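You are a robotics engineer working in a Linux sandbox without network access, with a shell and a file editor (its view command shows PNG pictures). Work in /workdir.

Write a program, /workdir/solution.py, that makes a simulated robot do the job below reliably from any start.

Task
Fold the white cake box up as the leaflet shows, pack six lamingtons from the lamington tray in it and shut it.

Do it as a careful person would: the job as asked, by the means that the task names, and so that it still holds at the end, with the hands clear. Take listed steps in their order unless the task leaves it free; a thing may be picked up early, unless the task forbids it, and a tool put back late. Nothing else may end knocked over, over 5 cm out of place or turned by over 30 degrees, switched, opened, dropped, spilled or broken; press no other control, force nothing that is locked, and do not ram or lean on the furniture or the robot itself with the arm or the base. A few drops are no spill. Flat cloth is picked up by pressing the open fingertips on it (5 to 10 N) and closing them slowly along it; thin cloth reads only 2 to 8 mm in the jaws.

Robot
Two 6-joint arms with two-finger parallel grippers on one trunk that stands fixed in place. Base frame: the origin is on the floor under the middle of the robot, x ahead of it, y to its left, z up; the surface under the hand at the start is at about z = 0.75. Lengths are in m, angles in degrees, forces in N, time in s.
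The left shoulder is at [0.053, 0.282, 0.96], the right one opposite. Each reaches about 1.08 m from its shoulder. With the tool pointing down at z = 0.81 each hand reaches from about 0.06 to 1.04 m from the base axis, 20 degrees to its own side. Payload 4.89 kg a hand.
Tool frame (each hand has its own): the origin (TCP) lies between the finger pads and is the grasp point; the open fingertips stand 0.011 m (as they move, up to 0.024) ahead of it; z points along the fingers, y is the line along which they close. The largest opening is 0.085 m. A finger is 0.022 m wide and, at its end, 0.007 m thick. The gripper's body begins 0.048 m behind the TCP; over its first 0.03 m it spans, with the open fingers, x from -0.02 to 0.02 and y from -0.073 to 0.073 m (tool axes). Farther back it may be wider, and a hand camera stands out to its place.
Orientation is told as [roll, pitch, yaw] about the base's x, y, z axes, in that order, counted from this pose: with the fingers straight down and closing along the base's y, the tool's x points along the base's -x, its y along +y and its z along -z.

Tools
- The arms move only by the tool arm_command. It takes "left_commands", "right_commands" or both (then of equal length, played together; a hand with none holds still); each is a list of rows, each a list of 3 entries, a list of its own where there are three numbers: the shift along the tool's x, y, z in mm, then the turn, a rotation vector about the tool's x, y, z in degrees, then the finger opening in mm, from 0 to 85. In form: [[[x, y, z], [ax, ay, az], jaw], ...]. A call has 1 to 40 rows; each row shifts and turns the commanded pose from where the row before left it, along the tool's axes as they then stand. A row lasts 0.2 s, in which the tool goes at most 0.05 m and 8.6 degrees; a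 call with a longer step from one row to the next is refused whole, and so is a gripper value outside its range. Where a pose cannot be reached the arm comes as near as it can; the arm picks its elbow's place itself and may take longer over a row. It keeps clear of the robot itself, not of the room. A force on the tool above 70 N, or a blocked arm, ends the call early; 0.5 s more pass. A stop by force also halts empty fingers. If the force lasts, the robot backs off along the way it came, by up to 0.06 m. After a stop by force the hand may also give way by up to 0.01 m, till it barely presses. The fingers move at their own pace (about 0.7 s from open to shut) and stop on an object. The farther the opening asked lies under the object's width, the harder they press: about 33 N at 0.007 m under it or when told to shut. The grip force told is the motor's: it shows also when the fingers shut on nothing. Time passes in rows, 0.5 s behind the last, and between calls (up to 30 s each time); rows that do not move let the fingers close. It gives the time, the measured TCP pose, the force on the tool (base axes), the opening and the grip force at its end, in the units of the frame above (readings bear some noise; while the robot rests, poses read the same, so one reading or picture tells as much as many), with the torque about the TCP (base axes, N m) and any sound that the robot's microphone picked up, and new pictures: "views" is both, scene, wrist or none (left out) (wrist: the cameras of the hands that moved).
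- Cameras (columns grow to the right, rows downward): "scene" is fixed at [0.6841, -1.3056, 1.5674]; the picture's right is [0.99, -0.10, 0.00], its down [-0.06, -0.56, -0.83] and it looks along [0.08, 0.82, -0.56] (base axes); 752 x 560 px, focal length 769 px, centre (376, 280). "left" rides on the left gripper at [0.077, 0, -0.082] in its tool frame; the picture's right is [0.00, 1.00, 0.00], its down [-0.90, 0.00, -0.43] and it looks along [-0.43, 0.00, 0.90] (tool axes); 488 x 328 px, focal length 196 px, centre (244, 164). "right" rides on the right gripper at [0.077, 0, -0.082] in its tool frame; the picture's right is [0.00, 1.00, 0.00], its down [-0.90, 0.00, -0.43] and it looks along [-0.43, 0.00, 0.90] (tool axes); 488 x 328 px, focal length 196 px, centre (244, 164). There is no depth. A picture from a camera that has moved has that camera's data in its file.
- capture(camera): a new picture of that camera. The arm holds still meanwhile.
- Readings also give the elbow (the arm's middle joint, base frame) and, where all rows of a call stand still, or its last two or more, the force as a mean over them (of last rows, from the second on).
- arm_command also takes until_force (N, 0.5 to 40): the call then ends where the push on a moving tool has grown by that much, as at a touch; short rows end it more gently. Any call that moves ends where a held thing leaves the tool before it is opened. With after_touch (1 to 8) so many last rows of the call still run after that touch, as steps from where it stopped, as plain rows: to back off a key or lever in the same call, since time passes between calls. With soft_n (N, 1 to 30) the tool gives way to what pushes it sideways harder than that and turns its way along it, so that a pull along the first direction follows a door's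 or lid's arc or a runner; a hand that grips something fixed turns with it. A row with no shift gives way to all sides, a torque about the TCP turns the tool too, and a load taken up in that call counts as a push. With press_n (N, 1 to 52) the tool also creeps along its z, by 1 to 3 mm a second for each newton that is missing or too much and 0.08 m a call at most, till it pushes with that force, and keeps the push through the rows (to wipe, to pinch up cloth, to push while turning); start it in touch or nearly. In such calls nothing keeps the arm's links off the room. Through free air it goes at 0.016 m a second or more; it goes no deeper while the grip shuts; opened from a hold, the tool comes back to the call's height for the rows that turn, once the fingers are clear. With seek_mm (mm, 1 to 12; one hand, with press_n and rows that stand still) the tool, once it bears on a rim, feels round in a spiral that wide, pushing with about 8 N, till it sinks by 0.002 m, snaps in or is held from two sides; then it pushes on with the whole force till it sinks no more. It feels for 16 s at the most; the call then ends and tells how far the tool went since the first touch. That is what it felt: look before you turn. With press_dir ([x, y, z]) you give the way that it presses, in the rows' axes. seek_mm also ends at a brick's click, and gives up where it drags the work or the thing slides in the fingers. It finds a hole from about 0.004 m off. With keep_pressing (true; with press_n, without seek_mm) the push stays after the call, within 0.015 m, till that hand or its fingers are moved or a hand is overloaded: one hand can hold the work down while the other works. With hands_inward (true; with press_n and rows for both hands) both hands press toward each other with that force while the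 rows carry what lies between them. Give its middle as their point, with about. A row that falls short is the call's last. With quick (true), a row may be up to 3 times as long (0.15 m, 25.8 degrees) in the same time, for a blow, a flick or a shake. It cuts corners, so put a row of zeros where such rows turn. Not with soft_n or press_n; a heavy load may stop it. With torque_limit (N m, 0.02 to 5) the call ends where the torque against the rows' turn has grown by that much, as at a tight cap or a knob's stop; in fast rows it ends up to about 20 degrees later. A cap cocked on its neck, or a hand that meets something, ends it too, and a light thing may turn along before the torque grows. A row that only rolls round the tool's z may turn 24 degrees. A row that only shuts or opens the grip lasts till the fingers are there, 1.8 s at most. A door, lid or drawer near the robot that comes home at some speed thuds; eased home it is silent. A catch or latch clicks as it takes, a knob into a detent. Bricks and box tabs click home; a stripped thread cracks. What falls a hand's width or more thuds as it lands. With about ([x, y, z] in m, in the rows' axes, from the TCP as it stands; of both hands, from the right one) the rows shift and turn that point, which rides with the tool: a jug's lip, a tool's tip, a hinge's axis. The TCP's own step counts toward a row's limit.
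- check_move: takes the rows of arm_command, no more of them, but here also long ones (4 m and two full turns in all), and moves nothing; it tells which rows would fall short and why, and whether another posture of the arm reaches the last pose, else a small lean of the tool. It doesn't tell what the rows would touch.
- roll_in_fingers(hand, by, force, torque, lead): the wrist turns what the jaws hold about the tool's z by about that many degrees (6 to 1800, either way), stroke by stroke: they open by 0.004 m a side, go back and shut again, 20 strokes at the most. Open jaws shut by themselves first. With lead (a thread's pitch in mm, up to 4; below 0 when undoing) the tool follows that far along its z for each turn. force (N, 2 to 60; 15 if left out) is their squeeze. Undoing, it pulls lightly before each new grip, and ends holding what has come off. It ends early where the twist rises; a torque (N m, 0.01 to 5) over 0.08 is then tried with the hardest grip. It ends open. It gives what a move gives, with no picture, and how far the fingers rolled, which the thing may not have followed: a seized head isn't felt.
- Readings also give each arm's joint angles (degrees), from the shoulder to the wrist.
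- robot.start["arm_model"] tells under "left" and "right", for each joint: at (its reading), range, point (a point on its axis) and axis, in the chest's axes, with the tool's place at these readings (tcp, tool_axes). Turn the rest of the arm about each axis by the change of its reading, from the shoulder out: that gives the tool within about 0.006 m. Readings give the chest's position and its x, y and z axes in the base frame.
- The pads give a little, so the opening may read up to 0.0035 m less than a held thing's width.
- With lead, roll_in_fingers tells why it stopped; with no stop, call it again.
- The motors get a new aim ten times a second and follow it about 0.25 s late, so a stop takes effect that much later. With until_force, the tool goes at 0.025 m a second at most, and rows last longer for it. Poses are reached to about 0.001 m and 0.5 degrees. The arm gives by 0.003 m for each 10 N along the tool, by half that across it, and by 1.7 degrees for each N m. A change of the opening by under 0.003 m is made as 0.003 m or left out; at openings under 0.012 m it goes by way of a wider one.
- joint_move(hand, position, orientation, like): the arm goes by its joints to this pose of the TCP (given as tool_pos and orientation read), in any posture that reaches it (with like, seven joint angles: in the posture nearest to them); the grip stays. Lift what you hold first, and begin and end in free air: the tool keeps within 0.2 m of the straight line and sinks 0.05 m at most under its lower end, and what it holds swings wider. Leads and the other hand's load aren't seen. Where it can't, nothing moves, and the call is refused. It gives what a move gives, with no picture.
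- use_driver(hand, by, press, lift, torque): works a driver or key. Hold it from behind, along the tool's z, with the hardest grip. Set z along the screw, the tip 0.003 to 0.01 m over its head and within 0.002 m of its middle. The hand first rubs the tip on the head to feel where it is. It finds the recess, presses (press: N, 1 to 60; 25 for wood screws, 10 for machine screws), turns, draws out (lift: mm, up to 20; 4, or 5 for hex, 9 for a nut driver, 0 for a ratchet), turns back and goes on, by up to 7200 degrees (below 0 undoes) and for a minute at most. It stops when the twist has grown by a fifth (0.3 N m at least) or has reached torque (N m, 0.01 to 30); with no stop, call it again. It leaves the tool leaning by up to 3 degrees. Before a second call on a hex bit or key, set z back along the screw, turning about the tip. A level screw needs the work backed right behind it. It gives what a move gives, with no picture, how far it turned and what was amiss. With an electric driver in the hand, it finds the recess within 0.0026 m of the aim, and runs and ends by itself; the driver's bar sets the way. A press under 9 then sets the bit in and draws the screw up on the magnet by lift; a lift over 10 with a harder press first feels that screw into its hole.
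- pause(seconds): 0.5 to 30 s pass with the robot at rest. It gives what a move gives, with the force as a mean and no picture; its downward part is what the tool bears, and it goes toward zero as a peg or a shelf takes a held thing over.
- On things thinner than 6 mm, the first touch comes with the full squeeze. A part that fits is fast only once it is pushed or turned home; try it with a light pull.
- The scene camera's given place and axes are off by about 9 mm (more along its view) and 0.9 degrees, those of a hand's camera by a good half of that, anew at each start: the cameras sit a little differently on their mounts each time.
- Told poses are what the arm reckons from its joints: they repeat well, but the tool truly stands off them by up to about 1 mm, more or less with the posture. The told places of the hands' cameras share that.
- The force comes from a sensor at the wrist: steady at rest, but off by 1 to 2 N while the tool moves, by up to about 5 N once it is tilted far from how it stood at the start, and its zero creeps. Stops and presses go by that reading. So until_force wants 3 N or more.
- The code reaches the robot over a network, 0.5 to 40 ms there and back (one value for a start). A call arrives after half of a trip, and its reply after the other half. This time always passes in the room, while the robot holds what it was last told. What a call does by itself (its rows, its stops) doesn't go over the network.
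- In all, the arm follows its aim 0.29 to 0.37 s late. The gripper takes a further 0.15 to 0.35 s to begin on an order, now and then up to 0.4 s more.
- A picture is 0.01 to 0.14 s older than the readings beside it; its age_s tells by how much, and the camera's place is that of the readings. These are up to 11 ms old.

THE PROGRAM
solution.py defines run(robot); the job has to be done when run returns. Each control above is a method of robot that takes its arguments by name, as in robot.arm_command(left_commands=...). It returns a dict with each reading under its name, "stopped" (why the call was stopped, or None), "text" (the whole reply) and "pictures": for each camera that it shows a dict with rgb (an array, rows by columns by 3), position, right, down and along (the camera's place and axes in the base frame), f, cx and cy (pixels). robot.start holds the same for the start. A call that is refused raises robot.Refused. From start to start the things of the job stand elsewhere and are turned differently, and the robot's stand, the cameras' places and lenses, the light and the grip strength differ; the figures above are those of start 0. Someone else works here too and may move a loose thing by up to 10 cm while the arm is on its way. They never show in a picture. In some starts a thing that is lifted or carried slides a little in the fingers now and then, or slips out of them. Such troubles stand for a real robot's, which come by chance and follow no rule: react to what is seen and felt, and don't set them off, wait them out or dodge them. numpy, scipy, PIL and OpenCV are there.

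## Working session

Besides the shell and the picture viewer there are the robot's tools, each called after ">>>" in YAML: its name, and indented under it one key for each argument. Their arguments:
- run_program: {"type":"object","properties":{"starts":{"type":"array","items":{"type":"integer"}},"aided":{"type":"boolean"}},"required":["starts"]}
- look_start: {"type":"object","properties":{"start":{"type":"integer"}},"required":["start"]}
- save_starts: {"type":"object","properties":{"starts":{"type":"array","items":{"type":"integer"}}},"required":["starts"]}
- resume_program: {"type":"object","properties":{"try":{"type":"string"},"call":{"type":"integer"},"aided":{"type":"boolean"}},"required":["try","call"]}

Start 0 reads:
time_s: 0.0
left_tool_pos: [0.568, 0.2608, 1.07]
left_orientation: [0.0, 0.0, 0.0]
left_contact_force: [0.0, 0.0, 0.0]
left_torque: [0.0, 0.0, 0.0]
left_opening: 0.0851
left_gripper_force: 0.1
left_joint angles: [2.8, 4.1, 0.0, 96.5, 100.5, 90.0, 2.9]
left_elbow: [0.0899, 0.412, 1.3839]
right_tool_pos: [0.6611, -0.2844, 1.0269]
right_orientation: [0.0, 0.0, 0.1]
right_contact_force: [0.0, 0.0, 0.0]
right_torque: [0.0, 0.0, 0.0]
right_opening: 0.0851
right_gripper_force: 0.1
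right_joint angles: [0.2, 16.7, 0.0, 87.8, 104.5, 90.0, 0.1]
right_elbow: [0.1819, -0.4131, 1.367]
chest position: [-0.0001, -0.0001, 0.9598]
chest axes: [[1.0, 0.0, 0.0], [0.0, 1.0, 0.0], [0.0, 0.0, 1.0]]
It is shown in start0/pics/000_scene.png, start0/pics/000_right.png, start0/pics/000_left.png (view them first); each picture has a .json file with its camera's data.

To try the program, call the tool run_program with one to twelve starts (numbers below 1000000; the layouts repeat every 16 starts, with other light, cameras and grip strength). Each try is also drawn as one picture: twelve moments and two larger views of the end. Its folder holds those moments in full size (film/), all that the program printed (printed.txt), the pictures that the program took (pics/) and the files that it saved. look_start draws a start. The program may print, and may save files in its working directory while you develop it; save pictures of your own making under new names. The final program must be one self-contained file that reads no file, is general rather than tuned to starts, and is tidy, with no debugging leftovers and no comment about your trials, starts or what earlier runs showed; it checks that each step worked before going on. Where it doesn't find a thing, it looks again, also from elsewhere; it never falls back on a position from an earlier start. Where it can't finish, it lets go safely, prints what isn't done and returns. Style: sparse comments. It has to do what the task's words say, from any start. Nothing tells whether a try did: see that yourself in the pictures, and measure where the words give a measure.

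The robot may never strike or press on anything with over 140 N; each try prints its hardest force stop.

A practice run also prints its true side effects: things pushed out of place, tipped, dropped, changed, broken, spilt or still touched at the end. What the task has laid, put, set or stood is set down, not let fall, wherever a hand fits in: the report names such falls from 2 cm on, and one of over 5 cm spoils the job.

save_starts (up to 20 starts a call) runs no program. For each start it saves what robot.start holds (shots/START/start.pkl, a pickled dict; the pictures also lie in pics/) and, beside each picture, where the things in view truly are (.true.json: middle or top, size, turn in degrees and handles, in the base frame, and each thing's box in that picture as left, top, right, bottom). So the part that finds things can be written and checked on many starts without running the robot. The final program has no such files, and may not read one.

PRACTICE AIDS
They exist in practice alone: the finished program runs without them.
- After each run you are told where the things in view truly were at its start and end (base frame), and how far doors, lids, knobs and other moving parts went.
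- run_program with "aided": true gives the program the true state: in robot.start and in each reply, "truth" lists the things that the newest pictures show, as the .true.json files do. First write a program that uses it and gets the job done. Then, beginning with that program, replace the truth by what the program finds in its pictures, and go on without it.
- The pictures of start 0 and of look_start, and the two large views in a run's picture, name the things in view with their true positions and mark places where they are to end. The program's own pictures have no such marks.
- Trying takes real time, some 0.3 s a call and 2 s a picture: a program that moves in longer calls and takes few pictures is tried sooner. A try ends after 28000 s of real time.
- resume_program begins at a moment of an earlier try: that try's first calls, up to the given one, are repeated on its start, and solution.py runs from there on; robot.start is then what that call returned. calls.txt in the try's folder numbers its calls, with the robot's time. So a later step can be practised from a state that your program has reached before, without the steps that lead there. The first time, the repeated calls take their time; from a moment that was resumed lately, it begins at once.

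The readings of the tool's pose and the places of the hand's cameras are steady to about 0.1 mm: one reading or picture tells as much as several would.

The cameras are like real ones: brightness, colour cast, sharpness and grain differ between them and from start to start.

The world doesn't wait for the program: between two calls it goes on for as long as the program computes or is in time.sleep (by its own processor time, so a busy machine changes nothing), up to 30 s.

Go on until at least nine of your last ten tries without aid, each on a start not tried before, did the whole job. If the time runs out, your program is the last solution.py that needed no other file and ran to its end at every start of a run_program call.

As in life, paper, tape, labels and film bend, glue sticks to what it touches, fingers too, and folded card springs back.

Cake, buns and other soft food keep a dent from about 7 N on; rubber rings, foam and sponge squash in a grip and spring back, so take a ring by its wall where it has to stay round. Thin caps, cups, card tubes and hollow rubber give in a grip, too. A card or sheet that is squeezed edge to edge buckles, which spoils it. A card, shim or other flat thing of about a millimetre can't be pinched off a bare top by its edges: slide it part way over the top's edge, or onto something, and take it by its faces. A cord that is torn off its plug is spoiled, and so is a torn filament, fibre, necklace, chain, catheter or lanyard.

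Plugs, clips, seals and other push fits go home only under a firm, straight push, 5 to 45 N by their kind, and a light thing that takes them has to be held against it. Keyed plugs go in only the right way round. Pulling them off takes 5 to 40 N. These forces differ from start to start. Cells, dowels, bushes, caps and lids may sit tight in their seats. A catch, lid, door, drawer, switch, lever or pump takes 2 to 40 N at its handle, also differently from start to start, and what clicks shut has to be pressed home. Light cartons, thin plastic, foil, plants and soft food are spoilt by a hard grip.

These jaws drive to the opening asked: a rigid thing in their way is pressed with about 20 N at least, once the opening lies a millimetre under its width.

```bash
cd /workdir; ls -laR . | head -50; cat start0/pics/*.json; nproc; free -g; python3 -V
```

```text
.:
total 16
drwxr-xr-x  4 agent agent 4096 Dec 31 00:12 .
drwxr-xr-x 22 root  root  4096 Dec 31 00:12 ..
drwxr-xr-x  2 agent agent 4096 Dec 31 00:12 pics
drwxr-xr-x  3 agent agent 4096 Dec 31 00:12 start0

./pics:
total 8
drwxr-xr-x 2 agent agent 4096 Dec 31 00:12 .
drwxr-xr-x 4 agent agent 4096 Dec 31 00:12 ..

./start0:
total 12
drwxr-xr-x 3 agent agent 4096 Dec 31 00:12 .
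drwxr-xr-x 4 agent agent 4096 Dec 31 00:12 ..
drwxr-xr-x 2 agent agent 4096 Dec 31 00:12 pics

./start0/pics:
total 1148
drwxr-xr-x 2 agent agent   4096 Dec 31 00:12 .
drwxr-xr-x 3 agent agent   4096 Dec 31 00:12 ..
-rw-r--r-- 1 agent agent    197 Jan  1  1970 000_left.json
-rw-r--r-- 1 agent agent 257169 Jan  1  1970 000_left.png
-rw-r--r-- 1 agent agent    195 Jan  1  1970 000_right.json
-rw-r--r-- 1 agent agent 267869 Jan  1  1970 000_right.png
-rw-r--r-- 1 agent agent    199 Jan  1  1970 000_scene.json
-rw-r--r-- 1 agent agent 624049 Jan  1  1970 000_scene.png
{"position": [0.4916, 0.2607, 1.1514], "right": [-0.0014, 1.0, -0.0008], "down": [0.9029, 0.0015, 0.4297], "along": [0.4297, -0.0001, -0.9029], "f": 195.6, "cx": 244.0, "cy": 164.0, "age_s": 0.028}{"position": [0.585, -0.2849, 1.1074], "right": [-0.0015, 1.0, -0.0008], "down": [0.903, 0.0017, 0.4296], "along": [0.4296, -0.0001, -0.903], "f": 195.6, "cx": 244.0, "cy": 164.0, "age_s": 0.043}{"position": [0.6841, -1.3056, 1.5674], "right": [0.9948, -0.1022, 0.0], "down": [-0.0576, -0.5609, -0.8259], "along": [0.0844, 0.8215, -0.5639], "f": 769.3, "cx": 376.0, "cy": 280.0, "age_s": 0.095}2
               total        used        free      shared  buff/cache   available
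Mem:               3           0           3           0           0           3
Swap:              0           0           0
Python 3.13.15
```

View /workdir/start0/pics/000_scene.png

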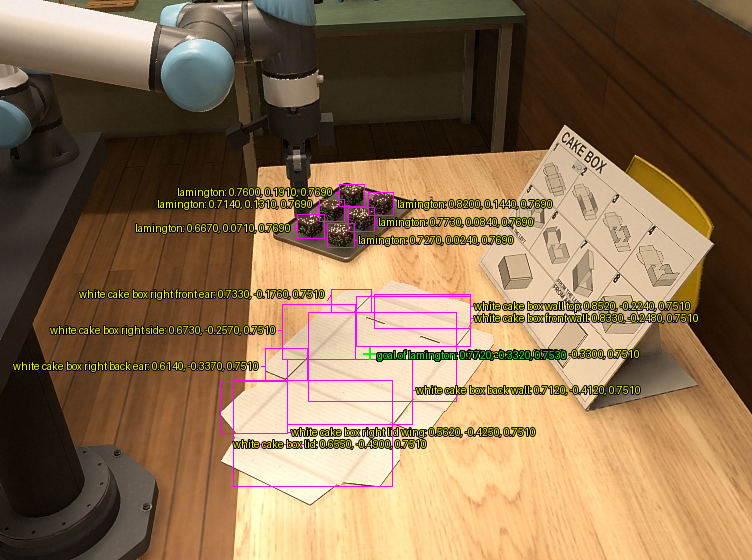

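View /workdir/start0/pics/000_right.png

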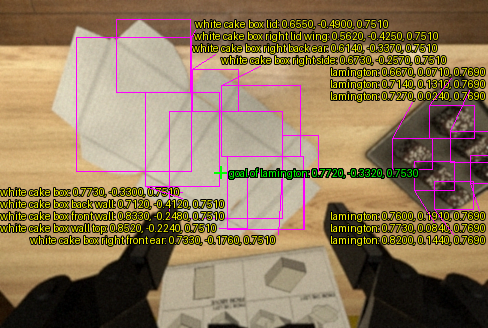

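View /workdir/start0/pics/000_left.png

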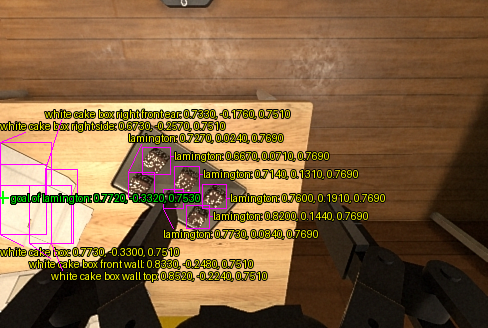

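>>> save_starts:
  starts: [0,1,2,3,4,5,6,7,8,9,10,11,12,13,14,15]

```text
shots/0: start.pkl, pics/000_scene.true.json, pics/000_right.true.json, pics/000_left.true.json
shots/1: start.pkl, pics/000_scene.true.json, pics/000_right.true.json, pics/000_left.true.json
shots/2: start.pkl, pics/000_scene.true.json, pics/000_right.true.json, pics/000_left.true.json
shots/3: start.pkl, pics/000_scene.true.json, pics/000_right.true.json, pics/000_left.true.json
shots/4: start.pkl, pics/000_scene.true.json, pics/000_right.true.json, pics/000_left.true.json
shots/5: start.pkl, pics/000_scene.true.json, pics/000_right.true.json, pics/000_left.true.json
shots/6: start.pkl, pics/000_scene.true.json, pics/000_right.true.json, pics/000_left.true.json
shots/7: start.pkl, pics/000_scene.true.json, pics/000_right.true.json, pics/000_left.true.json
shots/8: start.pkl, pics/000_scene.true.json, pics/000_right.true.json, pics/000_left.true.json
shots/9: start.pkl, pics/000_scene.true.json, pics/000_right.true.json, pics/000_left.true.json
shots/10: start.pkl, pics/000_scene.true.json, pics/000_right.true.json, pics/000_left.true.json
shots/11: start.pkl, pics/000_scene.true.json, pics/000_right.true.json, pics/000_left.true.json
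shots/12: start.pkl, pics/000_scene.true.json, pics/000_right.true.json, pics/000_left.true.json
shots/13: start.pkl, pics/000_scene.true.json, pics/000_right.true.json, pics/000_left.true.json
shots/14: start.pkl, pics/000_scene.true.json, pics/000_right.true.json, pics/000_left.true.json
shots/15: start.pkl, pics/000_scene.true.json, pics/000_right.true.json, pics/000_left.true.json
```

```bash
cd /workdir; ls shots/0/pics; python3 -c "
import json
for c in ['scene']:
    d=json.load(open(f'shots/0/pics/000_{c}.true.json'))
    print(json.dumps(d)[:10000])
import pickle
s=pickle.load(open('shots/0/start.pkl','rb'))
for k,v in s.items():
    if k!='pictures': print(k,':',v)
"
```

```text
000_left.json
000_left.png
000_left.true.json
000_right.json
000_right.png
000_right.true.json
000_scene.json
000_scene.png
000_scene.true.json
{"time_s": 0.0, "things": [{"name": "white cake box", "centre": [0.773, -0.33, 0.751], "size": [0.193, 0.148, 0.003], "yaw": 144.0, "tilt": 0, "foot_top_z": [0.75, 0.753], "box": [308, 312, 456, 401]}, {"name": "lamington", "centre": [0.76, 0.191, 0.769], "size": [0.04, 0.04, 0.03], "yaw": 137.0, "tilt": 0, "foot_top_z": [0.754, 0.784], "box": [339, 184, 364, 206]}, {"name": "white cake box inside", "top": [0.772, -0.332, 0.753], "size": [0.166, 0.111], "yaw": 144.0}, {"name": "lamington", "centre": [0.727, 0.024, 0.769], "size": [0.04, 0.04, 0.03], "yaw": 148.0, "tilt": 0, "foot_top_z": [0.754, 0.784], "box": [327, 223, 354, 247]}, {"name": "lamington", "centre": [0.773, 0.084, 0.769], "size": [0.04, 0.04, 0.03], "yaw": 140.0, "tilt": 0, "foot_top_z": [0.754, 0.784], "box": [348, 207, 374, 231]}, {"name": "lamington", "centre": [0.714, 0.131, 0.769], "size": [0.04, 0.04, 0.03], "yaw": 146.0, "tilt": 0, "foot_top_z": [0.754, 0.784], "box": [319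, 199, 344, 221]}, {"name": "lamington", "centre": [0.667, 0.071, 0.769], "size": [0.04, 0.04, 0.03], "yaw": 139.0, "tilt": 0, "foot_top_z": [0.754, 0.784], "box": [297, 214, 324, 238]}, {"name": "lamington", "centre": [0.82, 0.144, 0.769], "size": [0.04, 0.04, 0.03], "yaw": 145.0, "tilt": 0, "foot_top_z": [0.754, 0.784], "box": [368, 192, 393, 215]}, {"name": "white cake box right side", "centre": [0.673, -0.257, 0.751], "moves": "turns", "axis": [0.59, 0.8, 0.0], "pivot": [0.695, -0.273, 0.751], "now": 0.0, "shut_open": [90.0, 0.0], "box": [282, 304, 355, 359]}, {"name": "white cake box right back ear", "centre": [0.614, -0.337, 0.751], "handles": [[0.604, -0.358, 0.751]], "moves": "turns", "axis": [-0.8, 0.59, 0.0], "pivot": [0.63, -0.313, 0.751], "now": 0.0, "shut_open": [90.0, 0.0], "box": [265, 348, 307, 380]}, {"name": "white cake box right front ear", "centre": [0.733, -0.176, 0.751], "handles": [[0.749, -0.16, 0.751]], "moves": "turns", "axis": [0.8, -0.59, 0.0], "pivot": [0.715, -0.199, 0.751], "now": -0.0, "shut_open": [90.0, 0.0], "box": [331, 289, 371, 312]}, {"name": "white cake box back wall", "centre": [0.712, -0.412, 0.751], "moves": "turns", "axis": [-0.8, 0.59, 0.0], "pivot": [0.729, -0.39, 0.751], "now": -0.0, "shut_open": [90.0, 0.0], "box": [287, 359, 412, 424]}, {"name": "white cake box right lid wing", "centre": [0.562, -0.425, 0.751], "handles": [[0.54, -0.425, 0.751]], "moves": "turns", "axis": [0.59, 0.8, 0.0], "pivot": [0.581, -0.435, 0.751], "now": 0.0, "shut_open": [90.0, 0.0], "box": [220, 381, 287, 433]}, {"name": "white cake box front wall", "centre": [0.833, -0.248, 0.751], "moves": "turns", "axis": [0.8, -0.59, 0.0], "pivot": [0.817, -0.271, 0.751], "now": -0.0, "shut_open": [90.0, 0.0], "box": [356, 296, 470, 346]}, {"name": "white cake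 box wall top", "centre": [0.852, -0.224, 0.751], "moves": "turns", "axis": [0.8, -0.59, 0.0], "pivot": [0.85, -0.226, 0.751], "now": -0.0, "shut_open": [90.0, 0.0], "box": [374, 294, 470, 328]}, {"name": "white cake box lid", "centre": [0.655, -0.49, 0.751], "moves": "turns", "axis": [-0.8, 0.59, 0.0], "pivot": [0.696, -0.434, 0.751], "now": -0.0, "shut_open": [90.0, 0.0], "box": [233, 380, 392, 486]}]}
stopped : None
text : time_s: 0.0
left_tool_pos: [0.568, 0.2608, 1.07]
left_orientation: [0.0, 0.0, 0.0]
left_contact_force: [0.0, 0.0, 0.0]
left_torque: [0.0, 0.0, 0.0]
left_opening: 0.0851
left_gripper_force: 0.1
left_joint angles: [2.8, 4.1, 0.0, 96.5, 100.5, 90.0, 2.9]
left_elbow: [0.0899, 0.412, 1.3839]
right_tool_pos: [0.6611, -0.2844, 1.0269]
right_orientation: [0.0, 0.0, 0.1]
right_contact_force: [0.0, 0.0, 0.0]
right_torque: [0.0, 0.0, 0.0]
right_opening: 0.0851
right_gripper_force: 0.1
right_joint angles: [0.2, 16.7, 0.0, 87.8, 104.5, 90.0, 0.1]
right_elbow: [0.1819, -0.4131, 1.367]
chest position: [-0.0001, -0.0001, 0.9598]
chest axes: [[1.0, 0.0, 0.0], [0.0, 1.0, 0.0], [0.0, 0.0, 1.0]]
time_s : 0.0
left_tool_pos : [0.568, 0.2608, 1.07]
left_orientation : [0.0, 0.0, 0.0]
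left_contact_force : [0.0, 0.0, 0.0]
left_torque : [0.0, 0.0, 0.0]
left_opening : 0.0851
left_gripper_force : 0.1
left_joint angles : [2.8, 4.1, 0.0, 96.5, 100.5, 90.0, 2.9]
left_elbow : [0.0899, 0.412, 1.3839]
right_tool_pos : [0.6611, -0.2844, 1.0269]
right_orientation : [0.0, 0.0, 0.1]
right_contact_force : [0.0, 0.0, 0.0]
right_torque : [0.0, 0.0, 0.0]
right_opening : 0.0851
right_gripper_force : 0.1
right_joint angles : [0.2, 16.7, 0.0, 87.8, 104.5, 90.0, 0.1]
right_elbow : [0.1819, -0.4131, 1.367]
chest position : [-0.0001, -0.0001, 0.9598]
chest axes : [[1.0, 0.0, 0.0], [0.0, 1.0, 0.0], [0.0, 0.0, 1.0]]
arm_model : {'left': {'at': [2.82, 4.06, 0.0, 96.5, 100.54, 89.97, 2.85], 'range': [[-170.0, 170.0], [-95.0, 112.0], [0.0, 0.0], [2.0, 164.0], [-66.0, 273.0], [-170.0, 170.0], [-175.0, 175.0]], 'point': [[0.06, 0.42, 0.0], [0.0532, 0.2822, 0.0], [0.0532, 0.2822, 0.0], [0.0897, 0.4115, 0.4239], [0.4746, 0.3926, 0.3521], [0.4683, 0.2657, 0.3521], [0.5682, 0.2608, 0.2521]], 'axis': [[0.0, 0.0, -1.0], [0.0492, 0.9988, 0.0], [0.0, 0.0, 0.0], [0.0492, 0.9988, 0.0], [-0.0492, -0.9988, 0.0], [0.9988, -0.0492, -0.0003], [0.0003, 0.0005, 1.0]], 'slides': [False, False, False, False, False, False, False], 'tcp': [0.5681, 0.2607, 0.11], 'tool_axes': [[-1.0, -0.0006, 0.0003], [-0.0006, 1.0, -0.0005], [-0.0003, -0.0005, -1.0]]}, 'right': {'at': [0.17, 16.7, 0.0, 87.78, 104.46, 90.03, 0.11], 'range': [[-170.0, 170.0], [-95.0, 112.0], [0.0, 0.0], [2.0, 164.0], [-66.0, 273.0], [-170.0, 170.0], [-175.0, 175.0]], 'point': [[0.06, -0.42, 0.0], [0.0596, -0.282, 0.0], [0.0596, -0.282, 0.0], [0.1821, -0.4126, 0.4071], [0.5616, -0.4115, 0.3091], [0.5613, -0.2845, 0.3091], [0.6612, -0.2842, 0.209]], 'axis': [[0.0, 0.0, 1.0], [-0.003, 1.0, 0.0], [0.0, 0.0, 0.0], [-0.003, 1.0, 0.0], [0.003,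 -1.0, 0.0], [-1.0, -0.003, 0.0004], [-0.0004, -0.0005, -1.0]], 'slides': [False, False, False, False, False, False, False], 'tcp': [0.6612, -0.2843, 0.067], 'tool_axes': [[-1.0, -0.001, 0.0004], [-0.001, 1.0, -0.0005], [-0.0004, -0.0005, -1.0]]}}
```

```bash
cd /workdir; mkdir -p tmp; python3 -c "
from PIL import Image
import pickle
for g in range(2):
    W=Image.new('RGB',(752*3,560*3))
    for i in range(8):
        s=pickle.load(open(f'shots/{g*8+i}/start.pkl','rb'))
        W.paste(Image.fromarray(s['pictures']['scene']['rgb']),((i%3)*752,(i//3)*560))
    W.save(f'tmp/all{g}.png')
"
```

```text
(no output)
```

View /workdir/tmp/all0.png

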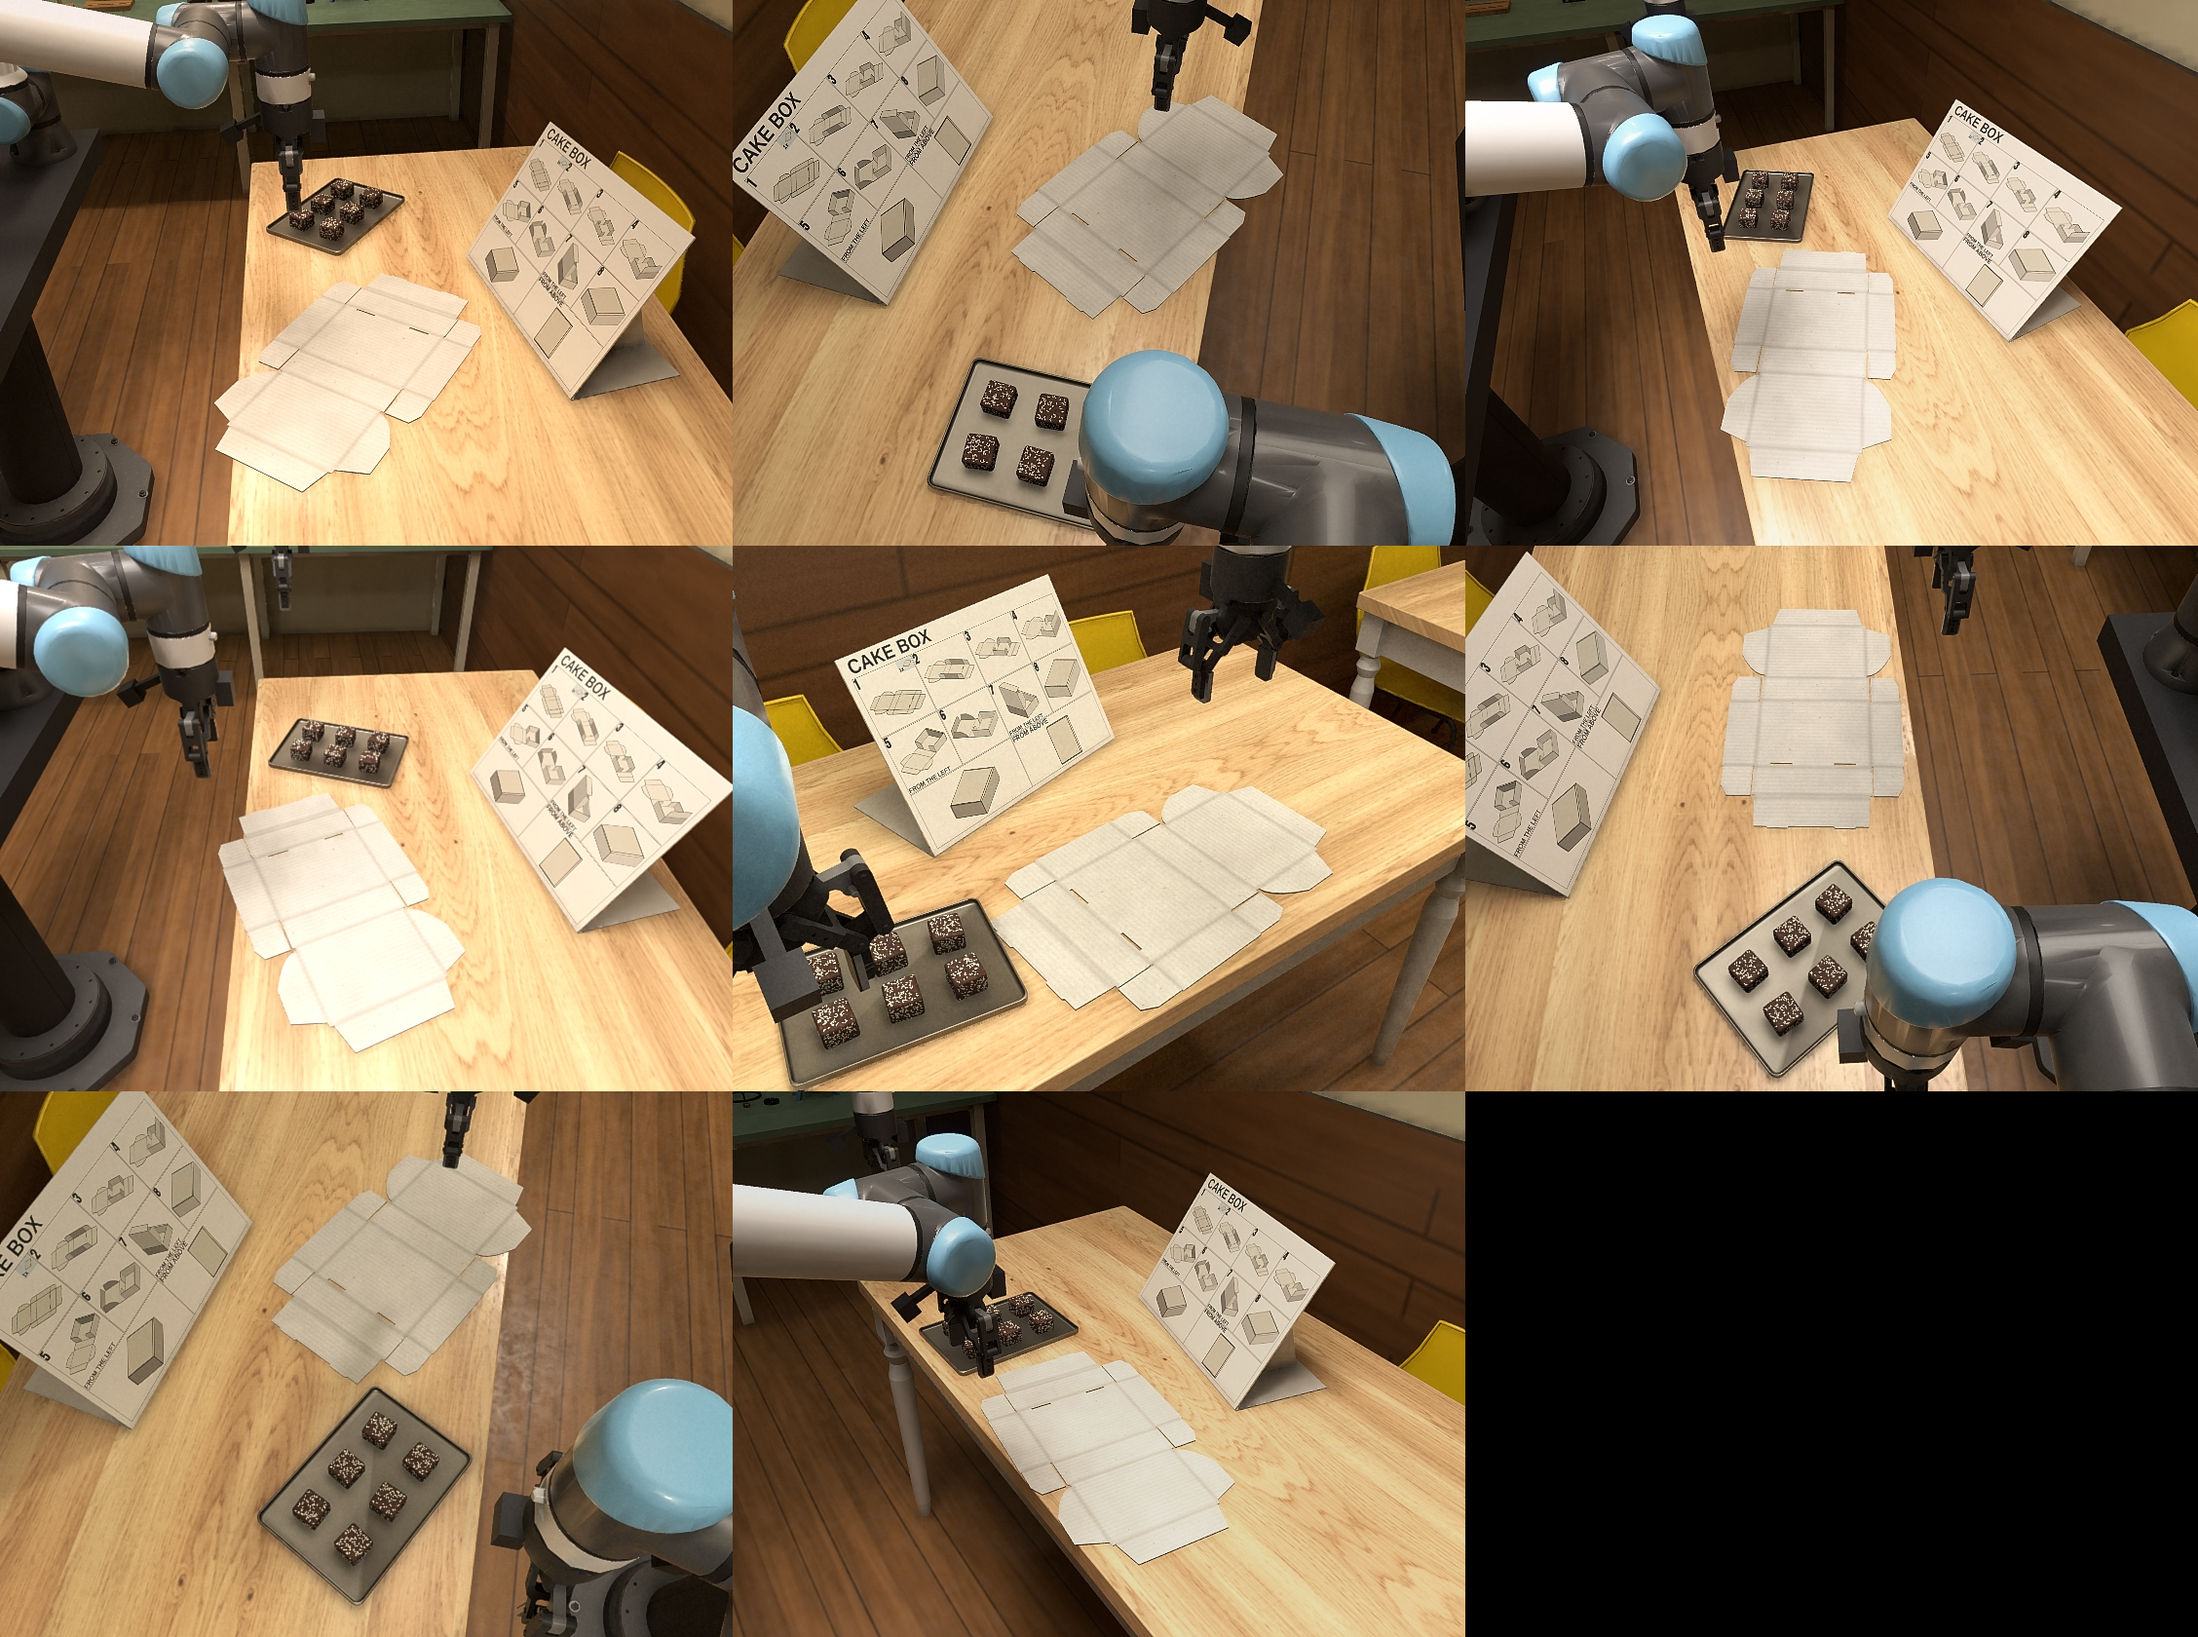

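View /workdir/tmp/all1.png

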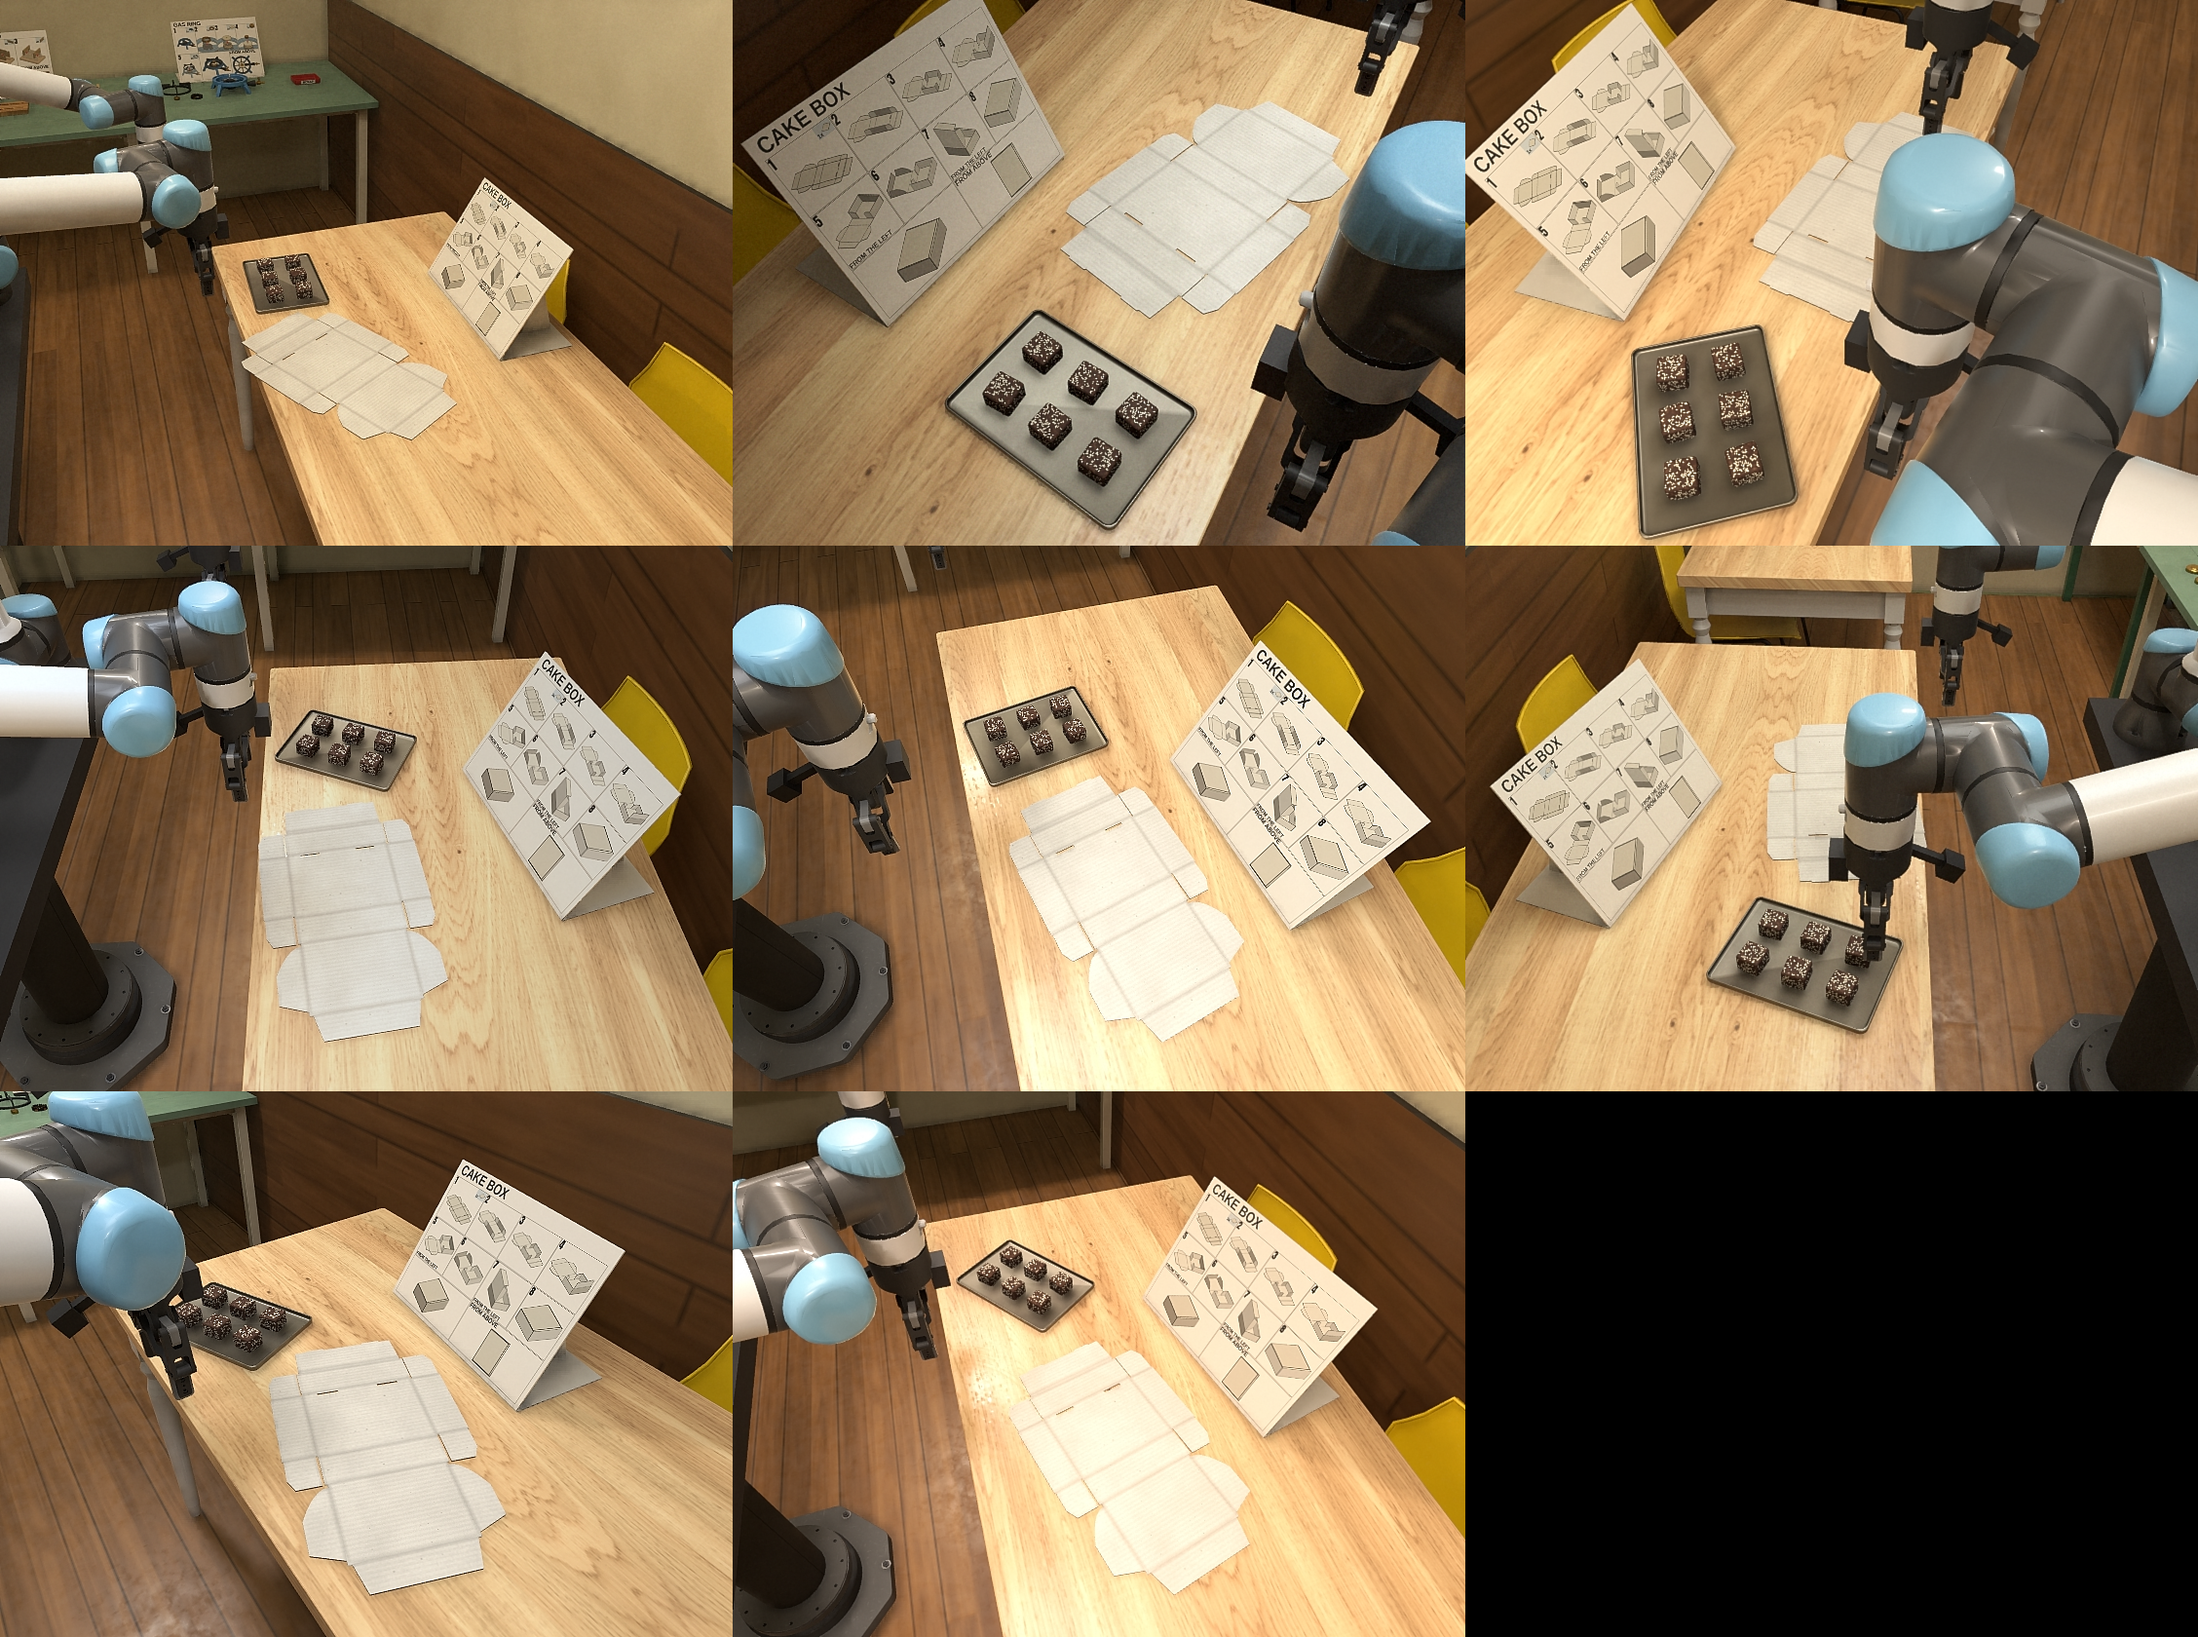

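```bash
cd /workdir; python3 -c "
import json,pickle,numpy as np
for i in range(16):
    T={}
    lam=[]
    for c in ['scene','left','right']:
        d=json.load(open(f'shots/{i}/pics/000_{c}.true.json'))
        for t in d['things']:
            if t['name']=='lamington':
                if t['centre'] not in [l['centre'] for l in lam]: lam.append(t)
            else: T[t['name']]=t
    b=T['white cake box']
    s=pickle.load(open(f'shots/{i}/start.pkl','rb'))
    print(i,b['centre'],b['size'],b['yaw'],T['white cake box inside']['size'],len(lam),np.mean([l['centre'] for l in lam],0).round(3),lam[0]['size'],[l['yaw'] for l in lam],s['left_tool_pos'],s['right_tool_pos'], s['right_orientation'])
    print('    ',sorted(k.replace('white cake box','') for k in T))
"
```

```text
0 [0.773, -0.33, 0.751] [0.193, 0.148, 0.003] 144.0 [0.166, 0.111] 6 [0.744 0.108 0.769] [0.04, 0.04, 0.03] [137.0, 148.0, 140.0, 146.0, 139.0, 145.0] [0.568, 0.2608, 1.07] [0.6611, -0.2844, 1.0269] [0.0, 0.0, 0.1]
     ['', ' back wall', ' front wall', ' inside', ' lid', ' right back ear', ' right front ear', ' right lid wing', ' right side', ' wall top']
1 [0.702, -0.242, 0.751] [0.193, 0.148, 0.003] 151.0 [0.166, 0.111] 6 [0.732 0.167 0.769] [0.04, 0.04, 0.03] [-86.0, -84.0, -87.0, -93.0, -95.0, -92.0] [0.5905, 0.3042, 1.0195] [0.6691, -0.301, 0.9915] [0.0, 0.0, 0.0]
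     ['', ' back wall', ' front wall', ' inside', ' left back ear', ' left lid wing', ' left side', ' lid', ' right back ear', ' right side']
2 [0.761, -0.157, 0.751] [0.193, 0.148, 0.003] 157.0 [0.166, 0.111] 6 [0.766 0.222 0.769] [0.04, 0.04, 0.03] [-28.0, -30.0, -22.0, -21.0, -27.0, -19.0] [0.6287, 0.3523, 1.046] [0.6031, -0.1234, 1.0058] [0.0, 0.1, 0.0]
     ['', ' back wall', ' front wall', ' inside', ' lid', ' right back ear', ' right front ear', ' right lid wing', ' right side', ' wall top']
3 [0.738, -0.151, 0.751] [0.193, 0.148, 0.003] -160.0 [0.166, 0.111] 6 [0.796 0.195 0.769] [0.04, 0.04, 0.03] [67.0, 75.0, 72.0, 73.0, 64.0, 66.0] [0.6975, 0.3396, 1.0422] [0.5825, -0.1106, 0.9817] [0.0, 0.0, 0.0]
     ['', ' back wall', ' front wall', ' inner wall', ' inside', ' right back ear', ' right front ear', ' right side', ' wall top', 'lamington tray']
4 [0.719, -0.228, 0.751] [0.193, 0.148, 0.003] -174.0 [0.166, 0.111] 6 [0.759 0.109 0.769] [0.04, 0.04, 0.03] [-10.0, -4.0, -13.0, -11.0, -2.0, -5.0] [0.5096, 0.233, 1.0715] [0.6753, -0.3046, 1.0783] [0.0, -0.1, 0.1]
     ['', ' back wall', ' front wall', ' inside', ' left back ear', ' lid', ' right back ear', ' right front ear', ' right lid wing', ' right side']
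5 [0.721, -0.334, 0.751] [0.193, 0.148, 0.003] 176.0 [0.166, 0.111] 6 [0.743 0.074 0.769] [0.04, 0.04, 0.03] [132.0, 123.0, 134.0, 131.0, 125.0, 126.0] [0.6665, 0.2701, 1.0158] [0.5434, -0.3002, 1.0494] [0.0, 0.0, 0.0]
     ['', ' back wall', ' front wall', ' inner wall', ' inside', ' right back ear', ' right front ear', ' right side', ' wall top', 'lamington tray']
6 [0.753, -0.354, 0.751] [0.193, 0.148, 0.003] 152.0 [0.166, 0.111] 6 [0.714 0.016 0.769] [0.04, 0.04, 0.03] [147.0, 150.0, 156.0, 149.0, 158.0, 155.0] [0.5406, 0.1473, 1.0843] [0.677, -0.442, 0.9935] [0.0, 0.0, 0.0]
     ['', ' back wall', ' inside', ' left back ear', ' left lid wing', ' lid', ' lid flap', ' right back ear', ' right lid wing', ' right side']
7 [0.809, -0.172, 0.751] [0.193, 0.148, 0.003] 174.0 [0.166, 0.111] 6 [0.812 0.156 0.769] [0.04, 0.04, 0.03] [-85.0, -90.0, -82.0, -93.0, -91.0, -84.0] [0.7031, 0.3891, 1.0066] [0.6016, -0.1994, 0.9836] [0.0, 0.0, 0.0]
     ['', ' back wall', ' front wall', ' inside', ' lid', ' right back ear', ' right front ear', ' right lid wing', ' right side', ' wall top']
8 [0.807, -0.034, 0.751] [0.193, 0.148, 0.003] -152.0 [0.166, 0.111] 6 [0.801 0.324 0.769] [0.04, 0.04, 0.03] [0.0, -1.0, 2.0, -9.0, -7.0, -6.0] [0.5258, 0.472, 0.9887] [0.5465, -0.1237, 1.0643] [0.0, 0.0, 0.1]
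     ['', ' front wall', ' inner wall', ' inside', ' right back ear', ' right front ear', ' right lid wing', ' right side', ' wall top', 'lamington tray']
9 [0.819, -0.327, 0.751] [0.193, 0.148, 0.003] 164.0 [0.166, 0.111] 6 [0.812 0.056 0.769] [0.04, 0.04, 0.03] [-101.0, -102.0, -104.0, -96.0, -95.0, -93.0] [0.5436, 0.1372, 1.0626] [0.6282, -0.4, 1.0438] [0.0, 0.0, 0.0]
     ['', ' back wall', ' front wall', ' inside', ' lid', ' lid flap', ' right back ear', ' right front ear', ' right lid wing', ' right side']
10 [0.73, -0.254, 0.751] [0.193, 0.148, 0.003] 175.0 [0.166, 0.111] 6 [0.788 0.166 0.769] [0.04, 0.04, 0.03] [32.0, 41.0, 35.0, 40.0, 43.0, 34.0] [0.5291, 0.1853, 0.9945] [0.6218, -0.2259, 1.0319] [0.0, 0.0, 0.0]
     ['', ' back wall', ' front wall', ' inner wall', ' inside', ' right back ear', ' right front ear', ' right side', ' wall top', 'lamington tray']
11 [0.712, -0.152, 0.751] [0.193, 0.148, 0.003] -173.0 [0.166, 0.111] 6 [0.733 0.214 0.769] [0.04, 0.04, 0.03] [-121.0, -113.0, -110.0, -118.0, -119.0, -112.0] [0.5019, 0.2479, 1.086] [0.5669, -0.1804, 1.0498] [0.0, 0.0, 0.0]
     ['', ' back wall', ' front wall', ' inner wall', ' inside', ' right back ear', ' right front ear', ' right lid wing', ' right side', ' wall top']
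12 [0.832, -0.184, 0.751] [0.193, 0.148, 0.003] -167.0 [0.166, 0.111] 6 [0.77  0.162 0.769] [0.04, 0.04, 0.03] [103.0, 98.0, 97.0, 104.0, 95.0, 106.0] [0.6577, 0.3828, 1.0669] [0.5244, -0.1973, 1.0769] [0.0, 0.1, -0.1]
     ['', ' front wall', ' inside', ' right back ear', ' right front ear', ' right side', 'lamington tray']
13 [0.707, -0.164, 0.751] [0.193, 0.148, 0.003] -173.0 [0.166, 0.111] 6 [0.748 0.214 0.769] [0.04, 0.04, 0.03] [67.0, 69.0, 76.0, 78.0, 75.0, 70.0] [0.6471, 0.3737, 1.0336] [0.5303, -0.1822, 1.0334] [0.0, 0.0, 0.0]
     ['', ' back wall', ' front wall', ' inside', ' right back ear', ' right front ear', ' right lid wing', ' right side', ' wall top', 'lamington tray']
14 [0.845, -0.093, 0.751] [0.193, 0.148, 0.003] 159.0 [0.166, 0.111] 6 [0.772 0.273 0.769] [0.04, 0.04, 0.03] [-150.0, -153.0, -152.0, -159.0, -161.0, -158.0] [0.6619, 0.4407, 1.0877] [0.5479, -0.1171, 1.0072] [0.0, 0.0, 0.0]
     ['', ' back wall', ' inside', ' lid', ' lid flap', ' right back ear', ' right front ear', ' right lid wing', ' right side', 'lamington tray']
15 [0.81, -0.177, 0.751] [0.193, 0.148, 0.003] -166.0 [0.166, 0.111] 6 [0.75  0.245 0.769] [0.04, 0.04, 0.03] [42.0, 34.0, 39.0, 40.0, 31.0, 33.0] [0.5237, 0.3457, 1.016] [0.5477, -0.1194, 1.0426] [0.0, 0.0, 0.0]
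     ['', ' back wall', ' front wall', ' inner wall', ' inside', ' right back ear', ' right front ear', ' right side', ' wall top', 'lamington tray']
```

```bash
cd /workdir; python3 -c "
from PIL import Image
import pickle,cv2,numpy as np
s=pickle.load(open('shots/4/start.pkl','rb'))
im=s['pictures']['scene']['rgb']
src=np.float32([[105,118],[324,30],[392,197],[207,318]])
dst=np.float32([[0,0],[1400,0],[1400,1100],[0,1100]])
H=cv2.getPerspectiveTransform(src,dst)
Image.fromarray(cv2.warpPerspective(im,H,(1400,1100),flags=cv2.INTER_CUBIC)).save('tmp/leaf.png')
"
```

```text
(no output)
```

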